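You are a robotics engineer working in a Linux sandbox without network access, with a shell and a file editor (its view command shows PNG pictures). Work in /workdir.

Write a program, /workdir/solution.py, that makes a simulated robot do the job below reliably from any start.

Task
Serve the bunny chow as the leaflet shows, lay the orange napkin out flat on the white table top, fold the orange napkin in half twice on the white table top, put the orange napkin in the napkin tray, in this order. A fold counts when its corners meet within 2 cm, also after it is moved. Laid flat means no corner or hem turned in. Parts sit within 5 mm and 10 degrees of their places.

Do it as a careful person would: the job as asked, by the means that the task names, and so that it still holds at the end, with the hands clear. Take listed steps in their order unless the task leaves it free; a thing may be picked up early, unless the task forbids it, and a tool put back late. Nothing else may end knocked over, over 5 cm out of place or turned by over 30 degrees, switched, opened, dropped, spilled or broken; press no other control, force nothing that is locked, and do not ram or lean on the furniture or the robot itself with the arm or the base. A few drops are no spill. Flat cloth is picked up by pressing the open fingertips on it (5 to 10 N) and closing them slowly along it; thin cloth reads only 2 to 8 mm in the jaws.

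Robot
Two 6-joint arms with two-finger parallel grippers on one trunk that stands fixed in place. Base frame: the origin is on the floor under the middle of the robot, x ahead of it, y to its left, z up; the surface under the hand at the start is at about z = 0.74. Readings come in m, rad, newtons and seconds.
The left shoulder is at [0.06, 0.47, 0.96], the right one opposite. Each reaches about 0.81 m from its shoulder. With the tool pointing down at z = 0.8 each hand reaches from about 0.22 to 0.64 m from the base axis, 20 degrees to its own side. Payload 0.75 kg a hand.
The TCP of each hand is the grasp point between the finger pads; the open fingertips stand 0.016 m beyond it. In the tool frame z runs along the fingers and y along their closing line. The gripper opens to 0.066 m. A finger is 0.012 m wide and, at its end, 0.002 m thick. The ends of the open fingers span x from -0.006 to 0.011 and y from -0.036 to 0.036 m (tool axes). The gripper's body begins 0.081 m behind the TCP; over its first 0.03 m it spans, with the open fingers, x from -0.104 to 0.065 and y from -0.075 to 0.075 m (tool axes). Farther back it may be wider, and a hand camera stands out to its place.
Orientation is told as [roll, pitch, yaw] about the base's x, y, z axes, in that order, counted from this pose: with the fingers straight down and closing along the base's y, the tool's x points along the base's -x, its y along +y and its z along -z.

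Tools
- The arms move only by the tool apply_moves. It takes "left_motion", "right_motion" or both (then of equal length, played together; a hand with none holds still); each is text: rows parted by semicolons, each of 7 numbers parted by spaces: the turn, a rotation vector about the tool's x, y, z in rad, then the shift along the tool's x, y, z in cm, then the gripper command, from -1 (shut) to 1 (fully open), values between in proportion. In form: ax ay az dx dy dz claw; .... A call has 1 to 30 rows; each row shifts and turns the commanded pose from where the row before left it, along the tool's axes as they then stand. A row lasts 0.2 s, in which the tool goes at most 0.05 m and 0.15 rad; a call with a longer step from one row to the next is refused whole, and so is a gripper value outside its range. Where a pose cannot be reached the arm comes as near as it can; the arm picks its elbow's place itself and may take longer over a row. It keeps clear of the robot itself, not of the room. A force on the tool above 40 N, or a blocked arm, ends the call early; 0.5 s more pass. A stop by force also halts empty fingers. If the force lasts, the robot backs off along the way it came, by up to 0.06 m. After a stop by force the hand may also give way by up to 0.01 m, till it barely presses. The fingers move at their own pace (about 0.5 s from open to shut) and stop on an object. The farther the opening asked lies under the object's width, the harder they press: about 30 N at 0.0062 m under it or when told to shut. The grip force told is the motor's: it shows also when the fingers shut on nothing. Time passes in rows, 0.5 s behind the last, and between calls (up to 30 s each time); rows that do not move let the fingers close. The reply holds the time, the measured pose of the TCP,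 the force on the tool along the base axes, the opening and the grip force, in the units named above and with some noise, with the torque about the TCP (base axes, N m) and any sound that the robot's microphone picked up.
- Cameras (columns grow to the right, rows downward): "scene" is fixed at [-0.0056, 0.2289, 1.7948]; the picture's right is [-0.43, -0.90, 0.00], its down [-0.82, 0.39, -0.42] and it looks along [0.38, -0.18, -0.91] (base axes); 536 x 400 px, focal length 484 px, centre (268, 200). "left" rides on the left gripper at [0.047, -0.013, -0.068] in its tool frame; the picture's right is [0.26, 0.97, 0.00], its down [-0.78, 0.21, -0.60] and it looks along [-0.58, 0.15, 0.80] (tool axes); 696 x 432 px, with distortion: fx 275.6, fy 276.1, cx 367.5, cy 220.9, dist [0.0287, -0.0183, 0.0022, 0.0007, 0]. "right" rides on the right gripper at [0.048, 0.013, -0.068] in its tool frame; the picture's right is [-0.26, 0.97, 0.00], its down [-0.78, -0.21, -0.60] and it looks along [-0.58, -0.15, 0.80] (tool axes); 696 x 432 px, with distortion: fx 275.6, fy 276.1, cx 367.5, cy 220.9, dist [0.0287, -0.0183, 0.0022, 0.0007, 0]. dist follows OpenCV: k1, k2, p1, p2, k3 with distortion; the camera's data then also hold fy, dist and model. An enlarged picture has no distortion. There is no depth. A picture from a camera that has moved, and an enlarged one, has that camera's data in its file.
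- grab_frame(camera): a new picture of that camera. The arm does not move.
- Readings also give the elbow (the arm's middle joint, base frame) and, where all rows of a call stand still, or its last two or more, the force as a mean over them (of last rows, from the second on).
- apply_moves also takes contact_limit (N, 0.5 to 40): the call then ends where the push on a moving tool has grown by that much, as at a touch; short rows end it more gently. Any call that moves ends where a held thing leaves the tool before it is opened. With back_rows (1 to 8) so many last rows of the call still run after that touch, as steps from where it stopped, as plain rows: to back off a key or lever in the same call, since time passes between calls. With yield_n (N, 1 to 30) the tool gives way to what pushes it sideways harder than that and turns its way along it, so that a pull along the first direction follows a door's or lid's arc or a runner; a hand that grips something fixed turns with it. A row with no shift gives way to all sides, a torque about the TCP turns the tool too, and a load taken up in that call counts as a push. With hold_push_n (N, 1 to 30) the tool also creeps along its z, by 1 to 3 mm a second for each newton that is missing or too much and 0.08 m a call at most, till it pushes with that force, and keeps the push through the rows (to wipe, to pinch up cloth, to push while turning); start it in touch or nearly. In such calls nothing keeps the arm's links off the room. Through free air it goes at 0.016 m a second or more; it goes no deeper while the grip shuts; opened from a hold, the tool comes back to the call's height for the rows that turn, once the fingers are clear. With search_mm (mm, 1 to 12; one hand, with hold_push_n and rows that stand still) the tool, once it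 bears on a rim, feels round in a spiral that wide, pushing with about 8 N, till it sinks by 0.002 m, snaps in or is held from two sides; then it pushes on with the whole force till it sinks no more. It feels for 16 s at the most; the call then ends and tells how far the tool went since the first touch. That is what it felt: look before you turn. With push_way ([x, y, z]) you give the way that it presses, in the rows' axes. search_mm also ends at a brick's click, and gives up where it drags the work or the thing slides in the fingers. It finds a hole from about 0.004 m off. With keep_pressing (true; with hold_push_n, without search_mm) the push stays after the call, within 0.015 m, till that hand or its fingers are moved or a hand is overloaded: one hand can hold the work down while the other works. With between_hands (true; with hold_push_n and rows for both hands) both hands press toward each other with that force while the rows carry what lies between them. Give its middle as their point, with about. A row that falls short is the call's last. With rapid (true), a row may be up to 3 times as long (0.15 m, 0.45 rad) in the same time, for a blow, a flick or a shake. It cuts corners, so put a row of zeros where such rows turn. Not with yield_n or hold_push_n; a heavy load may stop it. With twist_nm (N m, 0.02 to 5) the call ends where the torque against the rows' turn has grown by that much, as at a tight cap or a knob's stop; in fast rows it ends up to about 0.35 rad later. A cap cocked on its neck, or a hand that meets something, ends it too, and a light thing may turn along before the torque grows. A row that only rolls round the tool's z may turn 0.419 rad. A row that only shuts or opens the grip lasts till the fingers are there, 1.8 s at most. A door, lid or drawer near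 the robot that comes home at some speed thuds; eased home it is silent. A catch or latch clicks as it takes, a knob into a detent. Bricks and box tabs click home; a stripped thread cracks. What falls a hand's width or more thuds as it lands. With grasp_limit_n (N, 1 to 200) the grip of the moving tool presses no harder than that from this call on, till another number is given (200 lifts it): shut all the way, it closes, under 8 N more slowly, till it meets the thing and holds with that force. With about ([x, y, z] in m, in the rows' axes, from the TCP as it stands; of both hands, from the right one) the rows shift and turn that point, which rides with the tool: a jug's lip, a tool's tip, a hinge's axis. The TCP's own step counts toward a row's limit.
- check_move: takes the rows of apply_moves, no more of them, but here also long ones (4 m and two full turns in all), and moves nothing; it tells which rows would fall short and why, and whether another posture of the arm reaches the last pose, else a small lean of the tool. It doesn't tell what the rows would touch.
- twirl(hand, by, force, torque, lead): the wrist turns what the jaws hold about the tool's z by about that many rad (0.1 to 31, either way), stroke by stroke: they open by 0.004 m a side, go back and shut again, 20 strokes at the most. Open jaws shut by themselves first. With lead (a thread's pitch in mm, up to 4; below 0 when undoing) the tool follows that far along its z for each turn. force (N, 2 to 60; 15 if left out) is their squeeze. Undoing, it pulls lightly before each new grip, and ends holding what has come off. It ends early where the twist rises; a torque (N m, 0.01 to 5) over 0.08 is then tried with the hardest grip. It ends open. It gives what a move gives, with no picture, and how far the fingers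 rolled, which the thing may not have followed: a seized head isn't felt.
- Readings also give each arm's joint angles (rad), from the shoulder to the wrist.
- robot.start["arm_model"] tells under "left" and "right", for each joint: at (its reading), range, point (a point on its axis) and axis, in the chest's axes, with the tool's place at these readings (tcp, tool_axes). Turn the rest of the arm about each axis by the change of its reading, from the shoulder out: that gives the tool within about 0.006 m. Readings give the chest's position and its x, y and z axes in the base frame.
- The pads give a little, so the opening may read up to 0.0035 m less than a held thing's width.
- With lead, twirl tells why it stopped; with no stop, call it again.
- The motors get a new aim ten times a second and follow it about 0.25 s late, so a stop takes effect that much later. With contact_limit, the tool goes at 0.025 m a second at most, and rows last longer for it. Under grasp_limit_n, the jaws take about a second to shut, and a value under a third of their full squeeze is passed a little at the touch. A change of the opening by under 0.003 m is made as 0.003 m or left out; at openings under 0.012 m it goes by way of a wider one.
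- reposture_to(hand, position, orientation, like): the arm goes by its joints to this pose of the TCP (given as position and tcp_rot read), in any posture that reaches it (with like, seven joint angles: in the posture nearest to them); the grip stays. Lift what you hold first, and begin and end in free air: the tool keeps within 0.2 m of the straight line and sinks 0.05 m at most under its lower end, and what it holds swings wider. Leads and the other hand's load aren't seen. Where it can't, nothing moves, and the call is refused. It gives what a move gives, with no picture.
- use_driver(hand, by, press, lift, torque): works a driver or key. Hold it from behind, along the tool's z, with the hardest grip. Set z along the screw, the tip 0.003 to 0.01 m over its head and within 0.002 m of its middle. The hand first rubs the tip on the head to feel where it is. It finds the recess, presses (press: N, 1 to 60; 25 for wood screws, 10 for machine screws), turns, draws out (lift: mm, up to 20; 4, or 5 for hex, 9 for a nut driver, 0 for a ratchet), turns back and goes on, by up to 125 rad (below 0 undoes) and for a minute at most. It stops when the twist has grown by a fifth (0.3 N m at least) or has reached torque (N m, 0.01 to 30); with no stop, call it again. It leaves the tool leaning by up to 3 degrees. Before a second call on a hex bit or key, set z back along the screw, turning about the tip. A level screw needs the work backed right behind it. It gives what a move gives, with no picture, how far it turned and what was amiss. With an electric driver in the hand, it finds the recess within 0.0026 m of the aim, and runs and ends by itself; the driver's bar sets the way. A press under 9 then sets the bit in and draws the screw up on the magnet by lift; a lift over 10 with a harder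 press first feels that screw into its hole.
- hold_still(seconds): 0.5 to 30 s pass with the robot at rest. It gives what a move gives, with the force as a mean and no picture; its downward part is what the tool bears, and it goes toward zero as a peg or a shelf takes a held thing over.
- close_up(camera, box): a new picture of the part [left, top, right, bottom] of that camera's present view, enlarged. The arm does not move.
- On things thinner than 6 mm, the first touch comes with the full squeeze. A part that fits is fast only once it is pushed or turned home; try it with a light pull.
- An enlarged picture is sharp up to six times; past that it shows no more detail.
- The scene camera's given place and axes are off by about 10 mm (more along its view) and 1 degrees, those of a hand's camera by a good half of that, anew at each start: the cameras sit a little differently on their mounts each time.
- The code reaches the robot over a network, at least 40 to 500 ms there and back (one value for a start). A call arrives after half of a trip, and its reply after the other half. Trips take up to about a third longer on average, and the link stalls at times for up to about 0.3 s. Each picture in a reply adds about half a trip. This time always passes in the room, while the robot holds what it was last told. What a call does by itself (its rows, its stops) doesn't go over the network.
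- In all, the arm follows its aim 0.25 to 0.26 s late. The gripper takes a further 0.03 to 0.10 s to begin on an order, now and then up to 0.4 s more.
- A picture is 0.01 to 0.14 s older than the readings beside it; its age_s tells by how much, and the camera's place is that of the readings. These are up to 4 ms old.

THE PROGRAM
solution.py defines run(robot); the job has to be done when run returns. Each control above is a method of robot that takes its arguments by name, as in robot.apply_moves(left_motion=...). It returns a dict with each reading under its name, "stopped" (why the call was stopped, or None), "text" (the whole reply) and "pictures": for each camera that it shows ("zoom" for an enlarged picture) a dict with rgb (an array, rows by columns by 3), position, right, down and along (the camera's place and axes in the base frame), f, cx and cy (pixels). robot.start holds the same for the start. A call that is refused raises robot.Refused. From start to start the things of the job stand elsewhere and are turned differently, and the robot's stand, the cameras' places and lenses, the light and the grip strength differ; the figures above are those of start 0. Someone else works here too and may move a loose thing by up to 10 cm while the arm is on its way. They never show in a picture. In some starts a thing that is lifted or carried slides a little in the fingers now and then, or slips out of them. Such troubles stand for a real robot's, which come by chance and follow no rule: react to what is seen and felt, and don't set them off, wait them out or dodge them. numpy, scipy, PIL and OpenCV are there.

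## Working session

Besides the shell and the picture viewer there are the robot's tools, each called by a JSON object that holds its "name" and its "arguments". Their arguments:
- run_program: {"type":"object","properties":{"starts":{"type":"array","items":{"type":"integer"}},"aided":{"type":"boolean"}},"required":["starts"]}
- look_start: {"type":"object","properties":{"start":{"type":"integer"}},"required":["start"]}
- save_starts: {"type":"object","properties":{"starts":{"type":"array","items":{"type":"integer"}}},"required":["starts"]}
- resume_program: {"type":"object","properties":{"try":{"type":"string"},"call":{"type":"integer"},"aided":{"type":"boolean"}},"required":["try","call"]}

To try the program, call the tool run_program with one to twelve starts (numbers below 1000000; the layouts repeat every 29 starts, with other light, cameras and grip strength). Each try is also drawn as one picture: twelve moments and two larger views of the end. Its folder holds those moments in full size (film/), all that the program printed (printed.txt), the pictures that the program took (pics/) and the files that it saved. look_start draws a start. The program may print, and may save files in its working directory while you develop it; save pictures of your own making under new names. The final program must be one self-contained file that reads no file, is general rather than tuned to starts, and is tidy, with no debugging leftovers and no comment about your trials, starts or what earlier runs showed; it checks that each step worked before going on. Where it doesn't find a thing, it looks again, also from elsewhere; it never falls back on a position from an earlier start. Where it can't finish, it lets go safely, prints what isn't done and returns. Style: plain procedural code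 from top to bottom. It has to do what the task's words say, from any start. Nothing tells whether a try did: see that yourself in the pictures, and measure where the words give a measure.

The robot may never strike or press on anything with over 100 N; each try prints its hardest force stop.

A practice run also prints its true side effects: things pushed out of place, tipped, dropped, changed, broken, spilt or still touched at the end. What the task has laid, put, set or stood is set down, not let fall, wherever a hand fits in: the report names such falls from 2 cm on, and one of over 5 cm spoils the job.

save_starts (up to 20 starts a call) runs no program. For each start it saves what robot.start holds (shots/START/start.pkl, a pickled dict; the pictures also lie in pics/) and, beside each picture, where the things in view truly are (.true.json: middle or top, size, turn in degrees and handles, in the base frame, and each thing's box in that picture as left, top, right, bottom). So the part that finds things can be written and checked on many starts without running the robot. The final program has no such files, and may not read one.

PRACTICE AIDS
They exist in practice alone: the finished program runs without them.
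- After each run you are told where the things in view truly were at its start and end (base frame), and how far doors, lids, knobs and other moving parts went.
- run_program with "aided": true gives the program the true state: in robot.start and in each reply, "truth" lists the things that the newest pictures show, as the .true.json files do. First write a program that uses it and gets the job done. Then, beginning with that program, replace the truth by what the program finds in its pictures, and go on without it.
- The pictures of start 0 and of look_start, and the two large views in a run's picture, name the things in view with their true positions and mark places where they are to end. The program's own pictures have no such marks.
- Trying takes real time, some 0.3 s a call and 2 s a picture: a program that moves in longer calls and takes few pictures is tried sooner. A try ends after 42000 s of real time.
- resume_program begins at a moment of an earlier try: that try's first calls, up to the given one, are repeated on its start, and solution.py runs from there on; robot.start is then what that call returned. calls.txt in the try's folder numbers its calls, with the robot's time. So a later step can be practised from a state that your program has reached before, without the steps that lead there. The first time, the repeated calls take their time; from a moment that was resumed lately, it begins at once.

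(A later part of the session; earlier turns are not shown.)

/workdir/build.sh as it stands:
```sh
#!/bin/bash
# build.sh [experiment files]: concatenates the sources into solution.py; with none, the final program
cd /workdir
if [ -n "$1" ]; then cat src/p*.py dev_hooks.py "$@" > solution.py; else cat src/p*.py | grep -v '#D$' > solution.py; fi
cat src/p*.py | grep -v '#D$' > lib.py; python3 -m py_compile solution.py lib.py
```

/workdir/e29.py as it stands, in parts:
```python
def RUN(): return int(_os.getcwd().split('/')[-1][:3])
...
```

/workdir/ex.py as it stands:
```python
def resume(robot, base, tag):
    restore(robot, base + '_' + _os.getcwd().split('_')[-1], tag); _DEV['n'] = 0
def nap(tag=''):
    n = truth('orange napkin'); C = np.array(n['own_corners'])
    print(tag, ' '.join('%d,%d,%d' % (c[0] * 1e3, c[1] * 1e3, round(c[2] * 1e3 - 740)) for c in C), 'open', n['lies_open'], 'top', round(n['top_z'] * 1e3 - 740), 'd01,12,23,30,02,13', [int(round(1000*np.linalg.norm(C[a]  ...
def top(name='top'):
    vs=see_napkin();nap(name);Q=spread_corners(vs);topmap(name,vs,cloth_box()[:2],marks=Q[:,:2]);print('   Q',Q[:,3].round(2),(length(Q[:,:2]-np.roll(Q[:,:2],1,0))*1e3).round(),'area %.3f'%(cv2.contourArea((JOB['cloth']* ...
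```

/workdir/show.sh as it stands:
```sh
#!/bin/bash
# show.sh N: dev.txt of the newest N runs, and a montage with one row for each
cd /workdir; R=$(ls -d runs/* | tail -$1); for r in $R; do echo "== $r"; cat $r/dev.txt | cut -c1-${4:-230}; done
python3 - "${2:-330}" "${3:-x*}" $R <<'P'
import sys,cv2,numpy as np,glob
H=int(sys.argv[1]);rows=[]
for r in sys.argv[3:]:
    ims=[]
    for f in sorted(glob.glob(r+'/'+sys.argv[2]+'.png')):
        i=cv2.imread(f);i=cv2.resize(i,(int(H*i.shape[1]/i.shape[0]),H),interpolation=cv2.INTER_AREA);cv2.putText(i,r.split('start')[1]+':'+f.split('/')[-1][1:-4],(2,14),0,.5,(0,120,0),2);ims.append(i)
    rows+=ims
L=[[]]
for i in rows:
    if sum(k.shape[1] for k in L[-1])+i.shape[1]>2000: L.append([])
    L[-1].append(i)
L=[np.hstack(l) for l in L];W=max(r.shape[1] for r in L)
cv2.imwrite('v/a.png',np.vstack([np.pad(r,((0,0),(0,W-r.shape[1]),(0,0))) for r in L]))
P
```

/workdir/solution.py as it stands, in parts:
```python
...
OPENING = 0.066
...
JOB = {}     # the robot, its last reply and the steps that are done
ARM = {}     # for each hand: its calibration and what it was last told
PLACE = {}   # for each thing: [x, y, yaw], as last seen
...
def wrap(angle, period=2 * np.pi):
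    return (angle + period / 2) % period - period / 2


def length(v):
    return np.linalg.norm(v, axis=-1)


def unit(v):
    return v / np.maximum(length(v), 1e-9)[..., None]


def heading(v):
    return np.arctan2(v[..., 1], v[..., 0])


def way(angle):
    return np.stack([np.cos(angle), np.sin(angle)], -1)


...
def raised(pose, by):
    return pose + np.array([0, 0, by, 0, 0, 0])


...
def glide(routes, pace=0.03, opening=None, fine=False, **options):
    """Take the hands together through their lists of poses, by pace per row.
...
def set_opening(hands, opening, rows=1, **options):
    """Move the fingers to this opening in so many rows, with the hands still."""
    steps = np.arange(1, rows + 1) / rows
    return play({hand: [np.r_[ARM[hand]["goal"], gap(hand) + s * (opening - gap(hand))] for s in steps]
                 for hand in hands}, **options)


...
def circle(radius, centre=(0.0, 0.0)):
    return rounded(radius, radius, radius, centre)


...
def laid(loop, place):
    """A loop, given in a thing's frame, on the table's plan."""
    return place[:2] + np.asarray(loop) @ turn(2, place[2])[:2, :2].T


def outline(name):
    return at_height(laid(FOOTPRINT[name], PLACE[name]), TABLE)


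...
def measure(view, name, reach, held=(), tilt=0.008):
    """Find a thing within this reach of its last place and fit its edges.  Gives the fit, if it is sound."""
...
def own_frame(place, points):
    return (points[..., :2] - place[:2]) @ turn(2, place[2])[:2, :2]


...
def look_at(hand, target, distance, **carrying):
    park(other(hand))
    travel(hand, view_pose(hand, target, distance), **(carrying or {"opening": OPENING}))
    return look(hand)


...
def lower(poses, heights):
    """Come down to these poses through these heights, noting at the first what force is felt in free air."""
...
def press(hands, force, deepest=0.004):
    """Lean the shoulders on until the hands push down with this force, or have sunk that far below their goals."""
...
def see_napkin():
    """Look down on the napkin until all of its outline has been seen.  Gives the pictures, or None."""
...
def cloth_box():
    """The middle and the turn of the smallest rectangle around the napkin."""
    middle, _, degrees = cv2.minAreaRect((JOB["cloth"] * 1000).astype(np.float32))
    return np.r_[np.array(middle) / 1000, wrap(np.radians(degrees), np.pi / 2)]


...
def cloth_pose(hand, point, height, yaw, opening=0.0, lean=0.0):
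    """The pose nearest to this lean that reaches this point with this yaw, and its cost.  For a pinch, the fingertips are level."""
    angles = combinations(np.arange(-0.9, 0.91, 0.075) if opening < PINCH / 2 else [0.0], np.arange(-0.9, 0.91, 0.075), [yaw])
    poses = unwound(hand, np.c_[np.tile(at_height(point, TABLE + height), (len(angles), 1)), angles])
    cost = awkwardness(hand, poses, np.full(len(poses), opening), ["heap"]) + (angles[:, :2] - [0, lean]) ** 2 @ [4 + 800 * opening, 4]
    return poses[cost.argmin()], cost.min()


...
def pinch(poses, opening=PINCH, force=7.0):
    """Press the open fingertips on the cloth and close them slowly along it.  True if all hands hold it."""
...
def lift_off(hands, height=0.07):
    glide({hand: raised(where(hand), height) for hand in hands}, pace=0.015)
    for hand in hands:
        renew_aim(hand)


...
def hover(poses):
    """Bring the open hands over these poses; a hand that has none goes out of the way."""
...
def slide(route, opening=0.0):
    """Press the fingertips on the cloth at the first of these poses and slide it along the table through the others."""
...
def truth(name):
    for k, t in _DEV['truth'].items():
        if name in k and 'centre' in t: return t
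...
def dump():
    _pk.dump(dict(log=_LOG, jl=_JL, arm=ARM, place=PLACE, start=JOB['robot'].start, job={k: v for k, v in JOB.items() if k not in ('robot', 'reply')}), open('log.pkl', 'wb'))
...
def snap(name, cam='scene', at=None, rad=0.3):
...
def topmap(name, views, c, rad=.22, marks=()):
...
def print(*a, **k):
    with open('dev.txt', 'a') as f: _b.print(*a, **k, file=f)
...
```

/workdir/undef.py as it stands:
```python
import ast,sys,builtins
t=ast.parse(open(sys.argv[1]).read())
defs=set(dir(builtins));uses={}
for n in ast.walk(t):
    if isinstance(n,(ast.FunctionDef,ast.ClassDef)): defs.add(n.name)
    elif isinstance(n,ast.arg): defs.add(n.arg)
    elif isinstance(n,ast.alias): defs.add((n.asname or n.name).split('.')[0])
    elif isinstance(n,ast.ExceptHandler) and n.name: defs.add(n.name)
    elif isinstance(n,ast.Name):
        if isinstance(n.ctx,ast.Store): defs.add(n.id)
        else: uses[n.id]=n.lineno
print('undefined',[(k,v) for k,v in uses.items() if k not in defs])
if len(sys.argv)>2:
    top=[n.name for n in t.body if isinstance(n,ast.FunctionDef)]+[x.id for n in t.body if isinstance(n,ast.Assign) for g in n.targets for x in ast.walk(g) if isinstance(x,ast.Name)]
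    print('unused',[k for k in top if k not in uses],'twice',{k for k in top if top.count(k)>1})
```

View /workdir/v/a.png

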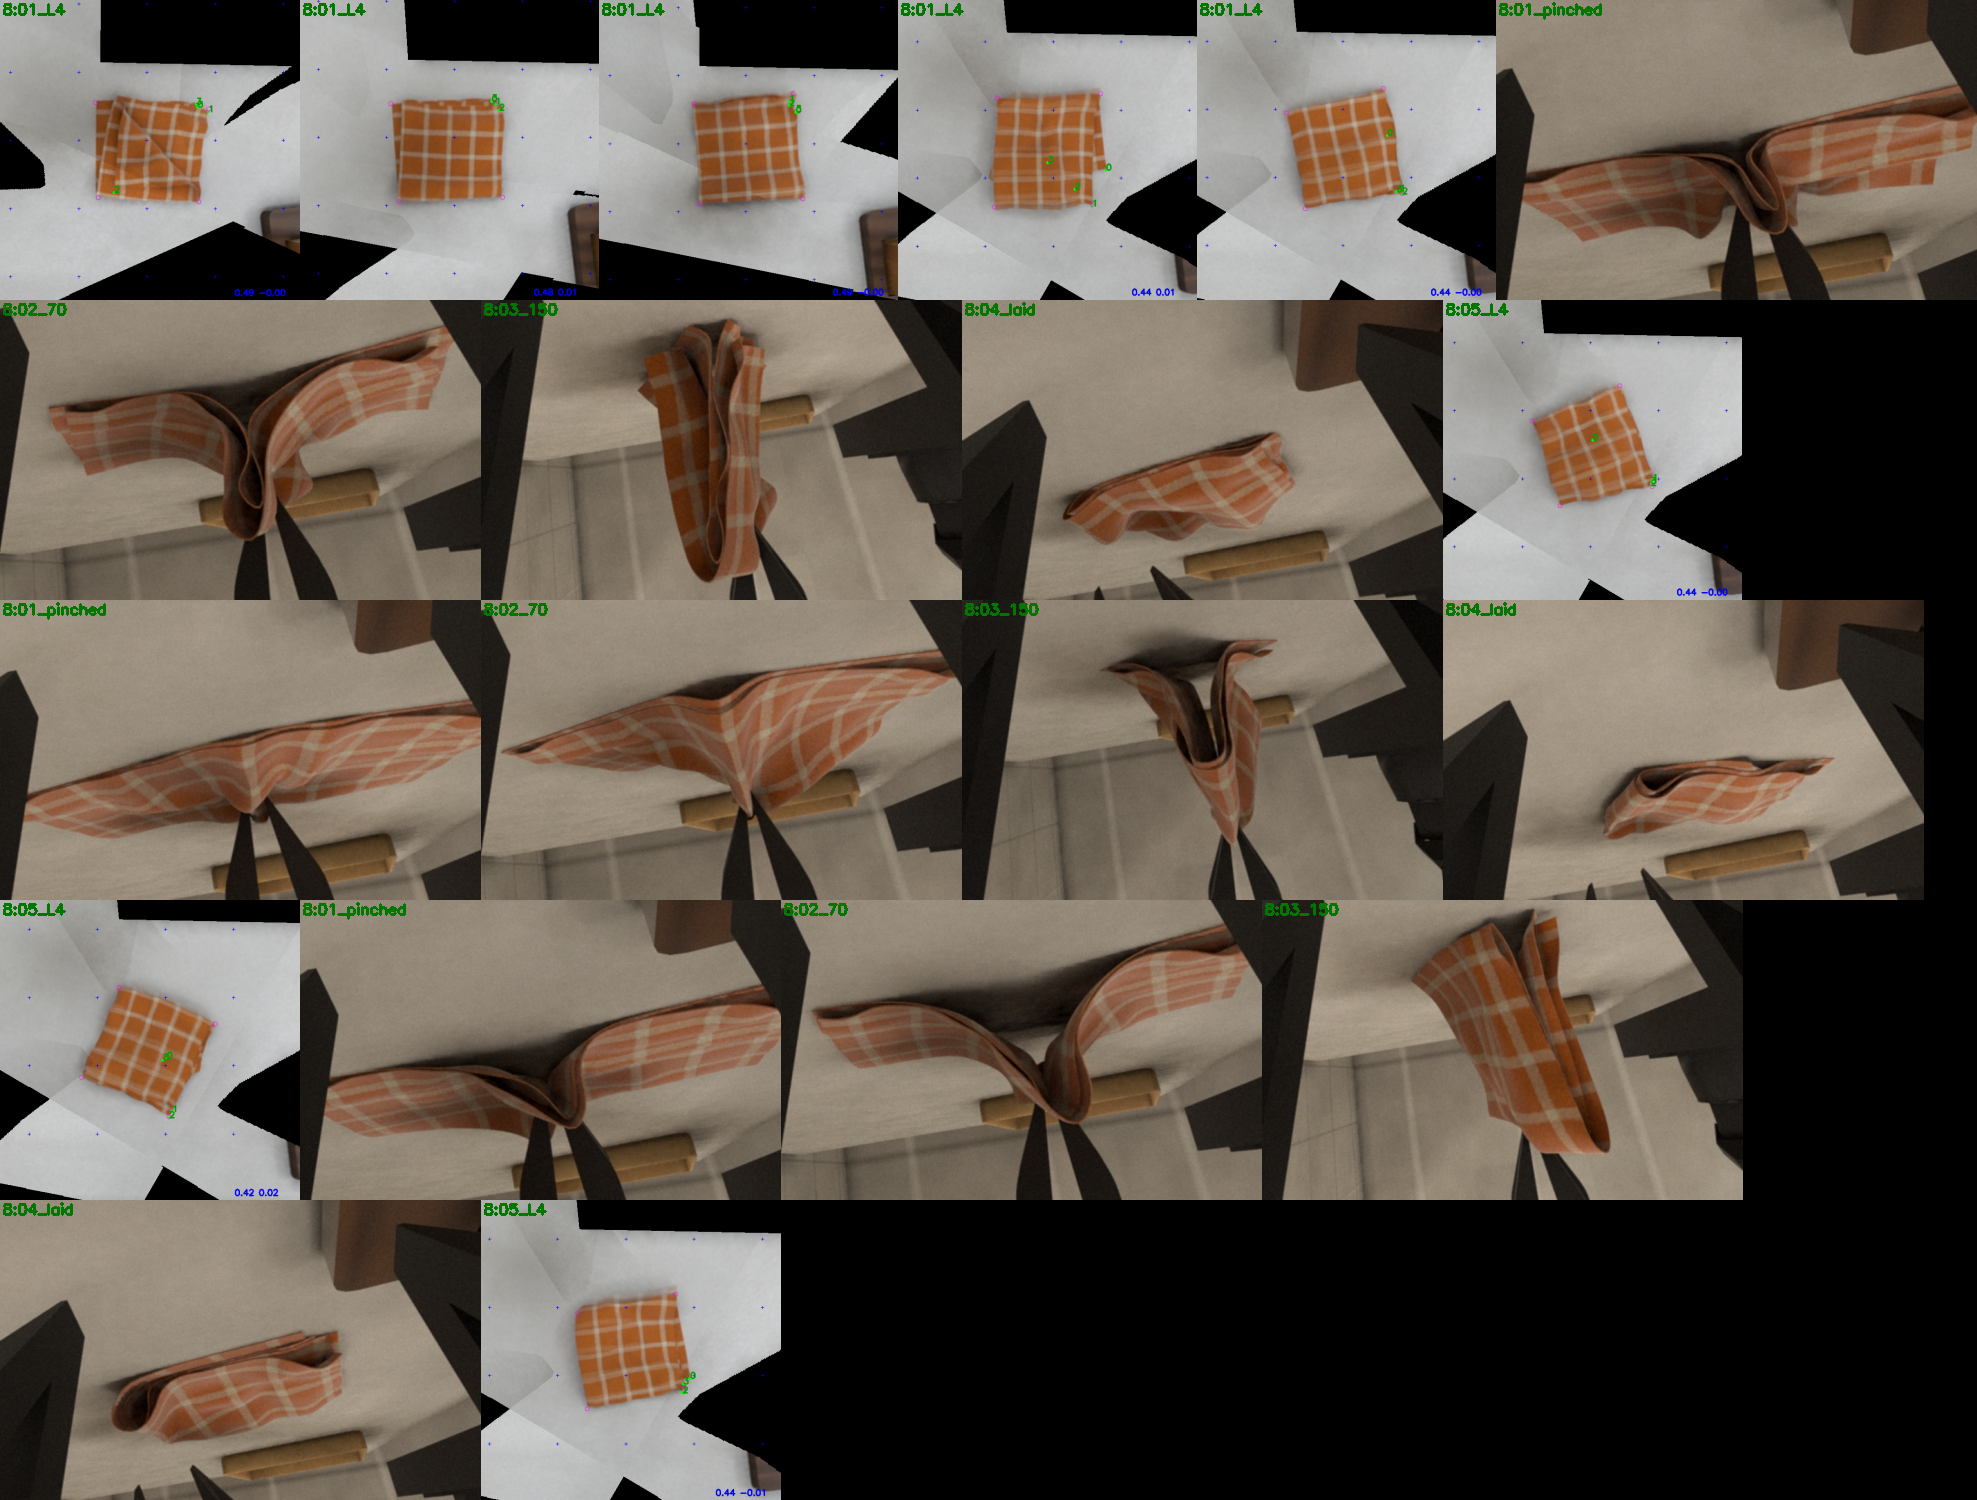

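```bash
cd /workdir && grep checkpoint runs/079_start8/dev.txt runs/080_start8/dev.txt && cat > e31.py <<'E'
def rel(tag=''):
    n=truth('orange napkin');C=np.array(n['own_corners']);D=length(C[:,None]-C[None])
    u=unit(C[:,:2].mean(0)-np.array(n['centre'][:2]));a=heading(u)+np.pi/4;R=(C-C[3]);R[:,:2]=np.c_[R[:,:2]@way(a),R[:,:2]@way(a+np.pi/2)]
    print(tag,'max %d'%round(D.max()*1e3),'rel',' '.join('%d,%d,%d'%tuple(np.round(r*1e3)) for r in R[:3]),'c3',(C[3]*1e3-[0,0,740]).round(),'open',n['lies_open'],'top',round(n['top_z']*1e3-740))
def pat(hand,points,yaw,level=0.006,force=5.0):
    for p in points:
        P={hand:cloth_pose(hand,p,level,yaw)[0]}
        glide({hand:[raised(ARM[hand]['goal'],0.0),raised(P[hand],0.045)]},pace=0.02,opening=0.0)
        lower(P,[0.025,0.01,0.002]);press(P,force,0.012);lift_off(P,0.045)
def carry(forward,quarter,inside,opening,force,flatten=False,aside=0.0):
    print('VARIANT carry',quarter,inside,opening,force,flatten,aside);rel('start')
    hand,start='left',cloth_box()
    if flatten:
        hover({hand:cloth_pose(hand,start[:2],0.0,start[2])[0]})
        pat(hand,[laid([-0.062,y],start) for y in (0.05,0.0,-0.05)],start[2]);rel('flattened')
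    measure(look_at(hand,PLACE['tray'],0.3),'tray',0.14)
    tray=np.r_[PLACE['tray'][:2],wrap(PLACE['tray'][2],np.pi/2)]
    start[2]+=quarter*np.pi/2
    end=np.r_[np.clip(laid([0.0,-0.2],tray)[0],JOB['edge']+0.12,0.48),outline('tray')[:,1].min()-0.12,tray[2]]
    end[0]=max(end[0],0.36)
    slide([{hand:cloth_pose(hand,place[:2],0.0,place[2]-quarter*np.pi/4,OPENING)[0]} for place in np.linspace(start,end,7)],OPENING)
    JOB['cloth']=end[:2]+circle(0.1);see_napkin();rel('spun')
    box=cloth_box();box[2]=tray[2]+(wrap(box[2]-tray[2],np.pi/2) if quarter%1==0 else wrap(box[2]-tray[2]+np.pi/4,np.pi/2))
    reach=own_frame(box,JOB['cloth']);edge=np.median(reach[(np.abs(reach[:,0]-aside)<(0.02 if quarter%1==0 else 0.004))&(reach[:,1]>0),1])
    pose,cost=cloth_pose(hand,laid([aside,edge-inside+opening/2],box),0.0,box[2],opening)
    if opening>inside: pose[3]-=0.1
    hover({hand:pose});pinch({hand:pose},opening,force);rel('   pinched')
    def over(ahead,height): return cloth_pose(hand,laid([aside,ahead],tray),height,tray[2])[0]
    glide({hand:[raised(pose,0.05)+np.r_[0.02*way(box[2]+np.pi/2),0,0,0,0],over(-0.1,0.07)]},pace=0.015);rel('   rim');snap('rim','left')
    last=0.078-inside
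    glide({hand:[over(last-0.025,0.05),over(last,0.018)]},pace=0.015);rel('   in')
    set_opening([hand],0.04,3);lift_off([hand]);rel('   let go');snap('let','left')
    pat(hand,[laid([x,last+inside/2],tray) for x in (-0.045,0.045)],tray[2],0.011);rel('TRAY')
    topmap('tray',[look_at('left',PLACE['tray'],.25)],PLACE['tray'],.13)
E
cat > e32.py <<'E'
def run(robot):
    resume(robot,'079','f2')
    try:
        carry(np.array([1.,0]),*{86:(1,.046,.058,16.),87:(-1,.046,.058,16.),88:(0,.046,.058,16.),89:(0.5,.05,.06,16.),90:(1,.022,.036,16.,True),91:(1,.106,.064,18.)}[RUN()])
    finally: dump()
E
./build.sh ex.py e29.py e31.py e32.py && python3 undef.py solution.py; ls runs | tail -2
```

```text
runs/079_start8/dev.txt:checkpoint f2 call 504 time 812.3
runs/080_start8/dev.txt:checkpoint f2 call 500 time 803.6
undefined []
084_start8
085_start8
```

{"name": "resume_program", "arguments": {"try": "079_start8", "call": 504, "aided": true}}

```text
start 8: the program ran to its end; ended at 908 s after 67 calls; force stops 0; side effects: none; picture: runs/086_start8/film.png
truly, at the start (base frame, m): serving board middle [0.293, -0.067, 0.748], turned -87.0 degrees; curry-filled loaf middle [0.48, -0.174, 0.77], turned 85.0 degrees; bread plug middle [0.311, -0.301, 0.752], turned -95.0 degrees; sambal spoon middle [0.503, -0.043, 0.746], turned 108.0 degrees; carrot sambal dish middle [0.516, -0.353, 0.756], turned -104.0 degrees; chutney dish middle [0.562, -0.154, 0.756], turned 70.0 degrees; raita dish middle [0.31, -0.38, 0.756], turned 47.0 degrees; orange napkin middle [0.455, 0.181, 0.76], its own corners [[0.439, 0.205, 0.74], [0.402, 0.144, 0.758], [0.46, 0.046, 0.741], [0.534, 0.232, 0.742]], 27% lying open; white table top top [0.506, 0.04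, 0.74], turned -90.0 degrees; tray top [0.357, 0.433, 0.745], turned -79.0 degrees; leaflet middle [0.707, -0.158, 0.873], turned -91.0 degrees; napkin tray middle [0.357, 0.433, 0.754], turned -79.0 degrees
truly, at the end (base frame, m): serving board middle [0.326, -0.286, 0.748], turned -83.0 degrees; curry-filled loaf middle [0.319, -0.223, 0.779], turned -83.0 degrees; bread plug middle [0.32, -0.224, 0.812], turned 97.0 degrees; sambal spoon middle [0.274, -0.334, 0.755], turned -83.0 degrees; carrot sambal dish middle [0.377, -0.291, 0.765], turned -159.0 degrees; chutney dish middle [0.385, -0.354, 0.765], turned -2.0 degrees; raita dish middle [0.327, -0.33, 0.765], turned 113.0 degrees; orange napkin middle [0.35, 0.412, 0.749], its own corners [[0.285, 0.34, 0.747], [0.277, 0.351, 0.747], [0.27, 0.373, 0.763], [0.289, 0.33, 0.747]], 28% lying open; white table top top [0.506, 0.04, 0.74], turned -90.0 degrees; tray top [0.357, 0.433, 0.745], turned -79.0 degrees; napkin tray middle [0.357, 0.433, 0.754], turned -79.0 degrees
```

{"name": "resume_program", "arguments": {"try": "079_start8", "call": 504, "aided": true}}

```text
start 8: the program ran to its end; ended at 903 s after 60 calls; force stops 0; side effects: none; picture: runs/087_start8/film.png
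truly, at the start (base frame, m): serving board middle [0.293, -0.067, 0.748], turned -87.0 degrees; curry-filled loaf middle [0.48, -0.174, 0.77], turned 85.0 degrees; bread plug middle [0.311, -0.301, 0.752], turned -95.0 degrees; sambal spoon middle [0.503, -0.043, 0.746], turned 108.0 degrees; carrot sambal dish middle [0.516, -0.353, 0.756], turned -104.0 degrees; chutney dish middle [0.562, -0.154, 0.756], turned 70.0 degrees; raita dish middle [0.31, -0.38, 0.756], turned 47.0 degrees; orange napkin middle [0.455, 0.181, 0.76], its own corners [[0.439, 0.205, 0.74], [0.402, 0.144, 0.758], [0.46, 0.046, 0.741], [0.534, 0.232, 0.742]], 27% lying open; white table top top [0.506, 0.04, 0.74], turned -90.0 degrees; tray top [0.357, 0.433, 0.745], turned -79.0 degrees; leaflet middle [0.707, -0.158, 0.873], turned -91.0 degrees; napkin tray middle [0.357, 0.433, 0.754], turned -79.0 degrees
truly, at the end (base frame, m): serving board middle [0.326, -0.286, 0.748], turned -83.0 degrees; curry-filled loaf middle [0.319, -0.223, 0.779], turned -83.0 degrees; bread plug middle [0.32, -0.224, 0.812], turned 97.0 degrees; sambal spoon middle [0.274, -0.334, 0.755], turned -83.0 degrees; carrot sambal dish middle [0.377, -0.291, 0.765], turned -159.0 degrees; chutney dish middle [0.385, -0.354, 0.765], turned -2.0 degrees; raita dish middle [0.327, -0.33, 0.765], turned 113.0 degrees; orange napkin middle [0.353, 0.411, 0.749], its own corners [[0.394, 0.491, 0.746], [0.405, 0.49, 0.751], [0.411, 0.485, 0.751], [0.369, 0.443, 0.745]], 25% lying open; white table top top [0.506, 0.04, 0.74], turned -90.0 degrees; tray top [0.357, 0.433, 0.745], turned -79.0 degrees; napkin tray middle [0.357, 0.433, 0.754], turned -79.0 degrees
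```

{"name": "resume_program", "arguments": {"try": "079_start8", "call": 504, "aided": true}}

```text
start 8: the program ran to its end; ended at 891 s after 57 calls; force stops 1, the hardest at 51 N; side effects: none; picture: runs/088_start8/film.png
truly, at the start (base frame, m): serving board middle [0.293, -0.067, 0.748], turned -87.0 degrees; curry-filled loaf middle [0.48, -0.174, 0.77], turned 85.0 degrees; bread plug middle [0.311, -0.301, 0.752], turned -95.0 degrees; sambal spoon middle [0.503, -0.043, 0.746], turned 108.0 degrees; carrot sambal dish middle [0.516, -0.353, 0.756], turned -104.0 degrees; chutney dish middle [0.562, -0.154, 0.756], turned 70.0 degrees; raita dish middle [0.31, -0.38, 0.756], turned 47.0 degrees; orange napkin middle [0.455, 0.181, 0.76], its own corners [[0.439, 0.205, 0.74], [0.402, 0.144, 0.758], [0.46, 0.046, 0.741], [0.534, 0.232, 0.742]], 27% lying open; white table top top [0.506, 0.04, 0.74], turned -90.0 degrees; tray top [0.357, 0.433, 0.745], turned -79.0 degrees; leaflet middle [0.707, -0.158, 0.873], turned -91.0 degrees; napkin tray middle [0.357, 0.433, 0.754], turned -79.0 degrees
truly, at the end (base frame, m): serving board middle [0.326, -0.286, 0.748], turned -83.0 degrees; curry-filled loaf middle [0.319, -0.223, 0.779], turned -83.0 degrees; bread plug middle [0.32, -0.224, 0.812], turned 97.0 degrees; sambal spoon middle [0.274, -0.334, 0.755], turned -83.0 degrees; carrot sambal dish middle [0.377, -0.291, 0.765], turned -159.0 degrees; chutney dish middle [0.385, -0.354, 0.765], turned -2.0 degrees; raita dish middle [0.327, -0.33, 0.765], turned 113.0 degrees; orange napkin middle [0.371, 0.374, 0.756], its own corners [[0.398, 0.264, 0.743], [0.428, 0.34, 0.773], [0.426, 0.348, 0.782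], [0.399, 0.261, 0.741]], 30% lying open; white table top top [0.506, 0.04, 0.74], turned -90.0 degrees; tray top [0.357, 0.433, 0.745], turned -79.0 degrees; napkin tray middle [0.357, 0.433, 0.754], turned -79.0 degrees
```

{"name": "resume_program", "arguments": {"try": "079_start8", "call": 504, "aided": true}}

```text
start 8: the program ran to its end; ended at 901 s after 62 calls; force stops 0; side effects: none; picture: runs/089_start8/film.png
truly, at the start (base frame, m): serving board middle [0.293, -0.067, 0.748], turned -87.0 degrees; curry-filled loaf middle [0.48, -0.174, 0.77], turned 85.0 degrees; bread plug middle [0.311, -0.301, 0.752], turned -95.0 degrees; sambal spoon middle [0.503, -0.043, 0.746], turned 108.0 degrees; carrot sambal dish middle [0.516, -0.353, 0.756], turned -104.0 degrees; chutney dish middle [0.562, -0.154, 0.756], turned 70.0 degrees; raita dish middle [0.31, -0.38, 0.756], turned 47.0 degrees; orange napkin middle [0.455, 0.181, 0.76], its own corners [[0.439, 0.205, 0.74], [0.402, 0.144, 0.758], [0.46, 0.046, 0.741], [0.534, 0.232, 0.742]], 27% lying open; white table top top [0.506, 0.04, 0.74], turned -90.0 degrees; tray top [0.357, 0.433, 0.745], turned -79.0 degrees; leaflet middle [0.707, -0.158, 0.873], turned -91.0 degrees; napkin tray middle [0.357, 0.433, 0.754], turned -79.0 degrees
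truly, at the end (base frame, m): serving board middle [0.326, -0.286, 0.748], turned -83.0 degrees; curry-filled loaf middle [0.319, -0.223, 0.779], turned -83.0 degrees; bread plug middle [0.32, -0.224, 0.812], turned 97.0 degrees; sambal spoon middle [0.274, -0.334, 0.755], turned -83.0 degrees; carrot sambal dish middle [0.377, -0.291, 0.765], turned -159.0 degrees; chutney dish middle [0.385, -0.354, 0.765], turned -2.0 degrees; raita dish middle [0.327, -0.33, 0.765], turned 113.0 degrees; orange napkin middle [0.362, 0.386, 0.753], its own corners [[0.378, 0.297, 0.773], [0.373, 0.3, 0.777], [0.368, 0.307, 0.787], [0.379, 0.3, 0.748]], 24% lying open; white table top top [0.506, 0.04, 0.74], turned -90.0 degrees; tray top [0.357, 0.433, 0.745], turned -79.0 degrees; napkin tray middle [0.357, 0.433, 0.754], turned -79.0 degrees
```

{"name": "resume_program", "arguments": {"try": "079_start8", "call": 504, "aided": true}}

```text
start 8: the program ran to its end; ended at 928 s after 84 calls; force stops 0; side effects: none; picture: runs/090_start8/film.png
truly, at the start (base frame, m): serving board middle [0.293, -0.067, 0.748], turned -87.0 degrees; curry-filled loaf middle [0.48, -0.174, 0.77], turned 85.0 degrees; bread plug middle [0.311, -0.301, 0.752], turned -95.0 degrees; sambal spoon middle [0.503, -0.043, 0.746], turned 108.0 degrees; carrot sambal dish middle [0.516, -0.353, 0.756], turned -104.0 degrees; chutney dish middle [0.562, -0.154, 0.756], turned 70.0 degrees; raita dish middle [0.31, -0.38, 0.756], turned 47.0 degrees; orange napkin middle [0.455, 0.181, 0.76], its own corners [[0.439, 0.205, 0.74], [0.402, 0.144, 0.758], [0.46, 0.046, 0.741], [0.534, 0.232, 0.742]], 27% lying open; white table top top [0.506, 0.04, 0.74], turned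 -90.0 degrees; tray top [0.357, 0.433, 0.745], turned -79.0 degrees; leaflet middle [0.707, -0.158, 0.873], turned -91.0 degrees; napkin tray middle [0.357, 0.433, 0.754], turned -79.0 degrees
truly, at the end (base frame, m): serving board middle [0.326, -0.286, 0.748], turned -83.0 degrees; curry-filled loaf middle [0.319, -0.223, 0.779], turned -83.0 degrees; bread plug middle [0.32, -0.224, 0.812], turned 97.0 degrees; sambal spoon middle [0.274, -0.334, 0.755], turned -83.0 degrees; carrot sambal dish middle [0.377, -0.291, 0.765], turned -159.0 degrees; chutney dish middle [0.385, -0.354, 0.765], turned -2.0 degrees; raita dish middle [0.327, -0.33, 0.765], turned 113.0 degrees; orange napkin middle [0.353, 0.415, 0.748], its own corners [[0.295, 0.334, 0.747], [0.292, 0.337, 0.748], [0.274, 0.37, 0.754], [0.295, 0.334, 0.746]], 29% lying open; white table top top [0.506, 0.04, 0.74], turned -90.0 degrees; tray top [0.357, 0.433, 0.745], turned -79.0 degrees; napkin tray middle [0.357, 0.433, 0.754], turned -79.0 degrees
```

{"name": "resume_program", "arguments": {"try": "079_start8", "call": 504, "aided": true}}

```text
start 8: the program ran to its end; ended at 899 s after 62 calls; force stops 0; side effects: none; picture: runs/091_start8/film.png
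truly, at the start (base frame, m): serving board middle [0.293, -0.067, 0.748], turned -87.0 degrees; curry-filled loaf middle [0.48, -0.174, 0.77], turned 85.0 degrees; bread plug middle [0.311, -0.301, 0.752], turned -95.0 degrees; sambal spoon middle [0.503, -0.043, 0.746], turned 108.0 degrees; carrot sambal dish middle [0.516, -0.353, 0.756], turned -104.0 degrees; chutney dish middle [0.562, -0.154, 0.756], turned 70.0 degrees; raita dish middle [0.31, -0.38, 0.756], turned 47.0 degrees; orange napkin middle [0.455, 0.181, 0.76], its own corners [[0.439, 0.205, 0.74], [0.402, 0.144, 0.758], [0.46, 0.046, 0.741], [0.534, 0.232, 0.742]], 27% lying open; white table top top [0.506, 0.04, 0.74], turned -90.0 degrees; tray top [0.357, 0.433, 0.745], turned -79.0 degrees; leaflet middle [0.707, -0.158, 0.873], turned -91.0 degrees; napkin tray middle [0.357, 0.433, 0.754], turned -79.0 degrees
truly, at the end (base frame, m): serving board middle [0.326, -0.286, 0.748], turned -83.0 degrees; curry-filled loaf middle [0.319, -0.223, 0.779], turned -83.0 degrees; bread plug middle [0.32, -0.224, 0.812], turned 97.0 degrees; sambal spoon middle [0.274, -0.334, 0.755], turned -83.0 degrees; carrot sambal dish middle [0.377, -0.291, 0.765], turned -159.0 degrees; chutney dish middle [0.385, -0.354, 0.765], turned -2.0 degrees; raita dish middle [0.327, -0.33, 0.765], turned 113.0 degrees; orange napkin middle [0.371, 0.312, 0.756], its own corners [[0.323, 0.201, 0.744], [0.367, 0.237, 0.747], [0.309, 0.336, 0.764], [0.324, 0.2, 0.741]], 33% lying open; white table top top [0.506, 0.04, 0.74], turned -90.0 degrees; tray top [0.357, 0.433, 0.745], turned -79.0 degrees; napkin tray middle [0.357, 0.433, 0.754], turned -79.0 degrees
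```

```bash
cd /workdir && ./show.sh 6 250 'x*' 170 | grep -v "stop:"
```

```text
== runs/086_start8
VARIANT carry 1 0.046 0.058 16.0 False 0.0
start max 20 rel -2,0,1 -5,-5,2 -14,-11,9 c3 [554. -55.   1.] open 0.27 top 15
spun max 21 rel -2,0,1 -6,-5,3 -15,-10,10 c3 [326.  84.   1.] open 0.27 top 16
 gap [0.0025]
   pinched max 22 rel -2,0,1 -7,-6,1 -18,-8,9 c3 [291. 114.   1.] open 0.23 top 32
   rim max 36 rel -3,-1,1 -12,-9,0 -28,-22,4 c3 [295. 244.   1.] open 0.2 top 88
   in max 48 rel -10,-4,-1 -21,-12,-1 -41,-23,13 c3 [287. 333.   8.] open 0.25 top 46
   let go max 49 rel -10,-4,0 -21,-13,0 -41,-21,14 c3 [288. 332.   7.] open 0.27 top 35
TRAY max 50 rel -10,-4,0 -20,-13,0 -42,-21,16 c3 [289. 330.   7.] open 0.28 top 31
== runs/087_start8
VARIANT carry -1 0.046 0.058 16.0 False 0.0
start max 20 rel -2,0,1 -5,-5,2 -14,-11,9 c3 [554. -55.   1.] open 0.27 top 15
spun max 18 rel -3,0,1 -6,-4,3 -13,-9,10 c3 [444. 274.   1.] open 0.27 top 14
   touch [(array([ 0.9, -0.1,  3.9]), 17.2)] gap [0.0034]
   pinched max 25 rel -1,2,1 -8,-8,14 -10,-12,20 c3 [413. 284.   5.] open 0.23 top 31
   rim max 69 rel 31,-38,33 25,-51,36 22,-56,33 c3 [379. 331.  27.] open 0.2 top 84
   in max 62 rel 40,-37,11 35,-45,15 31,-51,14 c3 [367. 444.   5.] open 0.24 top 41
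   let go max 60 rel 41,-35,1 38,-46,6 32,-50,6 c3 [369. 443.   5.] open 0.25 top 28
TRAY max 60 rel 41,-35,1 38,-46,6 32,-50,6 c3 [369. 443.   5.] open 0.25 top 27
== runs/088_start8
VARIANT carry 0 0.046 0.058 16.0 False 0.0
start max 20 rel -2,0,1 -5,-5,2 -14,-11,9 c3 [554. -55.   1.] open 0.27 top 15
spun max 20 rel -2,-1,1 -6,-5,2 -15,-9,10 c3 [474. 141.   1.] open 0.27 top 15
 gap [0.0015]
   pinched max 11 rel -1,-1,1 -4,-2,3 -5,3,9 c3 [472. 153.   1.] open 0.25 top 21
   rim max 62 rel -2,1,2 1,60,3 -1,62,6 c3 [438. 171.   1.] open 0.27 top 78
   in max 100 rel -1,3,2 9,84,33 5,91,41 c3 [398. 260.   1.] open 0.3 top 45
   let go max 100 rel -2,3,2 8,84,32 4,91,41 c3 [399. 261.   1.] open 0.3 top 44
TRAY max 100 rel -2,3,2 8,84,32 4,91,41 c3 [399. 261.   1.] open 0.3 top 44
== runs/089_start8
VARIANT carry 0.5 0.05 0.06 16.0 False 0.0
start max 20 rel -2,0,1 -5,-5,2 -14,-11,9 c3 [554. -55.   1.] open 0.27 top 15
spun max 21 rel -2,-1,1 -5,-6,3 -14,-11,10 c3 [420.  75.   1.] open 0.28 top 15
 gap [0.0028]
   pinched max 17 rel -2,0,1 -6,-3,2 -14,-2,10 c3 [416.  88.   1.] open 0.25 top 18
   rim max 18 rel -3,0,1 -6,-3,3 -15,-1,10 c3 [398. 188.   1.] open 0.22 top 76
   in max 39 rel 1,-3,22 -4,-4,27 -13,-1,37 c3 [379. 300.   8.] open 0.23 top 45
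   let go max 40 rel 1,-3,25 -5,-4,29 -13,-1,38 c3 [379. 300.   8.] open 0.24 top 46
TRAY max 41 rel 1,-3,25 -5,-4,29 -13,-1,39 c3 [379. 300.   8.] open 0.24 top 47
== runs/090_start8
VARIANT carry 1 0.022 0.036 16.0 True 0.0
start max 20 rel -2,0,1 -5,-5,2 -14,-11,9 c3 [554. -55.   1.] open 0.27 top 15
flattened max 20 rel -2,0,1 -6,-5,3 -15,-10,9 c3 [547. -57.   1.] open 0.27 top 13
spun max 20 rel -2,0,1 -6,-5,3 -14,-9,10 c3 [324.  94.   1.] open 0.27 top 13
 gap [0.0015]
   pinched max 32 rel -2,-1,1 -5,-6,2 -28,-14,8 c3 [324. 105.   1.] open 0.27 top 17
   rim max 41 rel -2,1,1 -4,-5,2 -35,-19,7 c3 [306. 218.   1.] open 0.24 top 77
   in max 44 rel -1,0,1 -4,-3,2 -39,-18,8 c3 [295. 334.   6.] open 0.28 top 35
   let go max 42 rel -1,0,1 -3,-3,2 -37,-19,8 c3 [295. 334.   6.] open 0.28 top 22
TRAY max 42 rel 0,0,1 -3,-3,2 -37,-19,8 c3 [295. 334.   6.] open 0.29 top 21
== runs/091_start8
VARIANT carry 1 0.106 0.064 18.0 False 0.0
start max 20 rel -2,0,1 -5,-5,2 -14,-11,9 c3 [554. -55.   1.] open 0.27 top 15
spun max 20 rel -2,-1,1 -6,-5,3 -14,-10,10 c3 [326.  86.   1.] open 0.27 top 15
   touch [(array([ 2.3, -1.4,  2.7]), 17.2)] gap [0.0093]
   pinched max 24 rel -2,-2,0 -9,-4,4 -21,-2,12 c3 [332.  86.   1.] open 0.23 top 25
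   rim max 138 rel -2,-1,2 -27,35,4 -136,18,15 c3 [328. 153.   1.] open 0.31 top 76
   in max 142 rel -2,0,3 -25,49,8 -138,23,26 c3 [323. 199.   1.] open 0.33 top 59
   let go max 139 rel -1,-1,3 -25,51,6 -135,20,23 c3 [324. 200.   1.] open 0.33 top 58
TRAY max 139 rel -1,-1,3 -25,51,6 -135,20,23 c3 [324. 200.   1.] open 0.33 top 58
```

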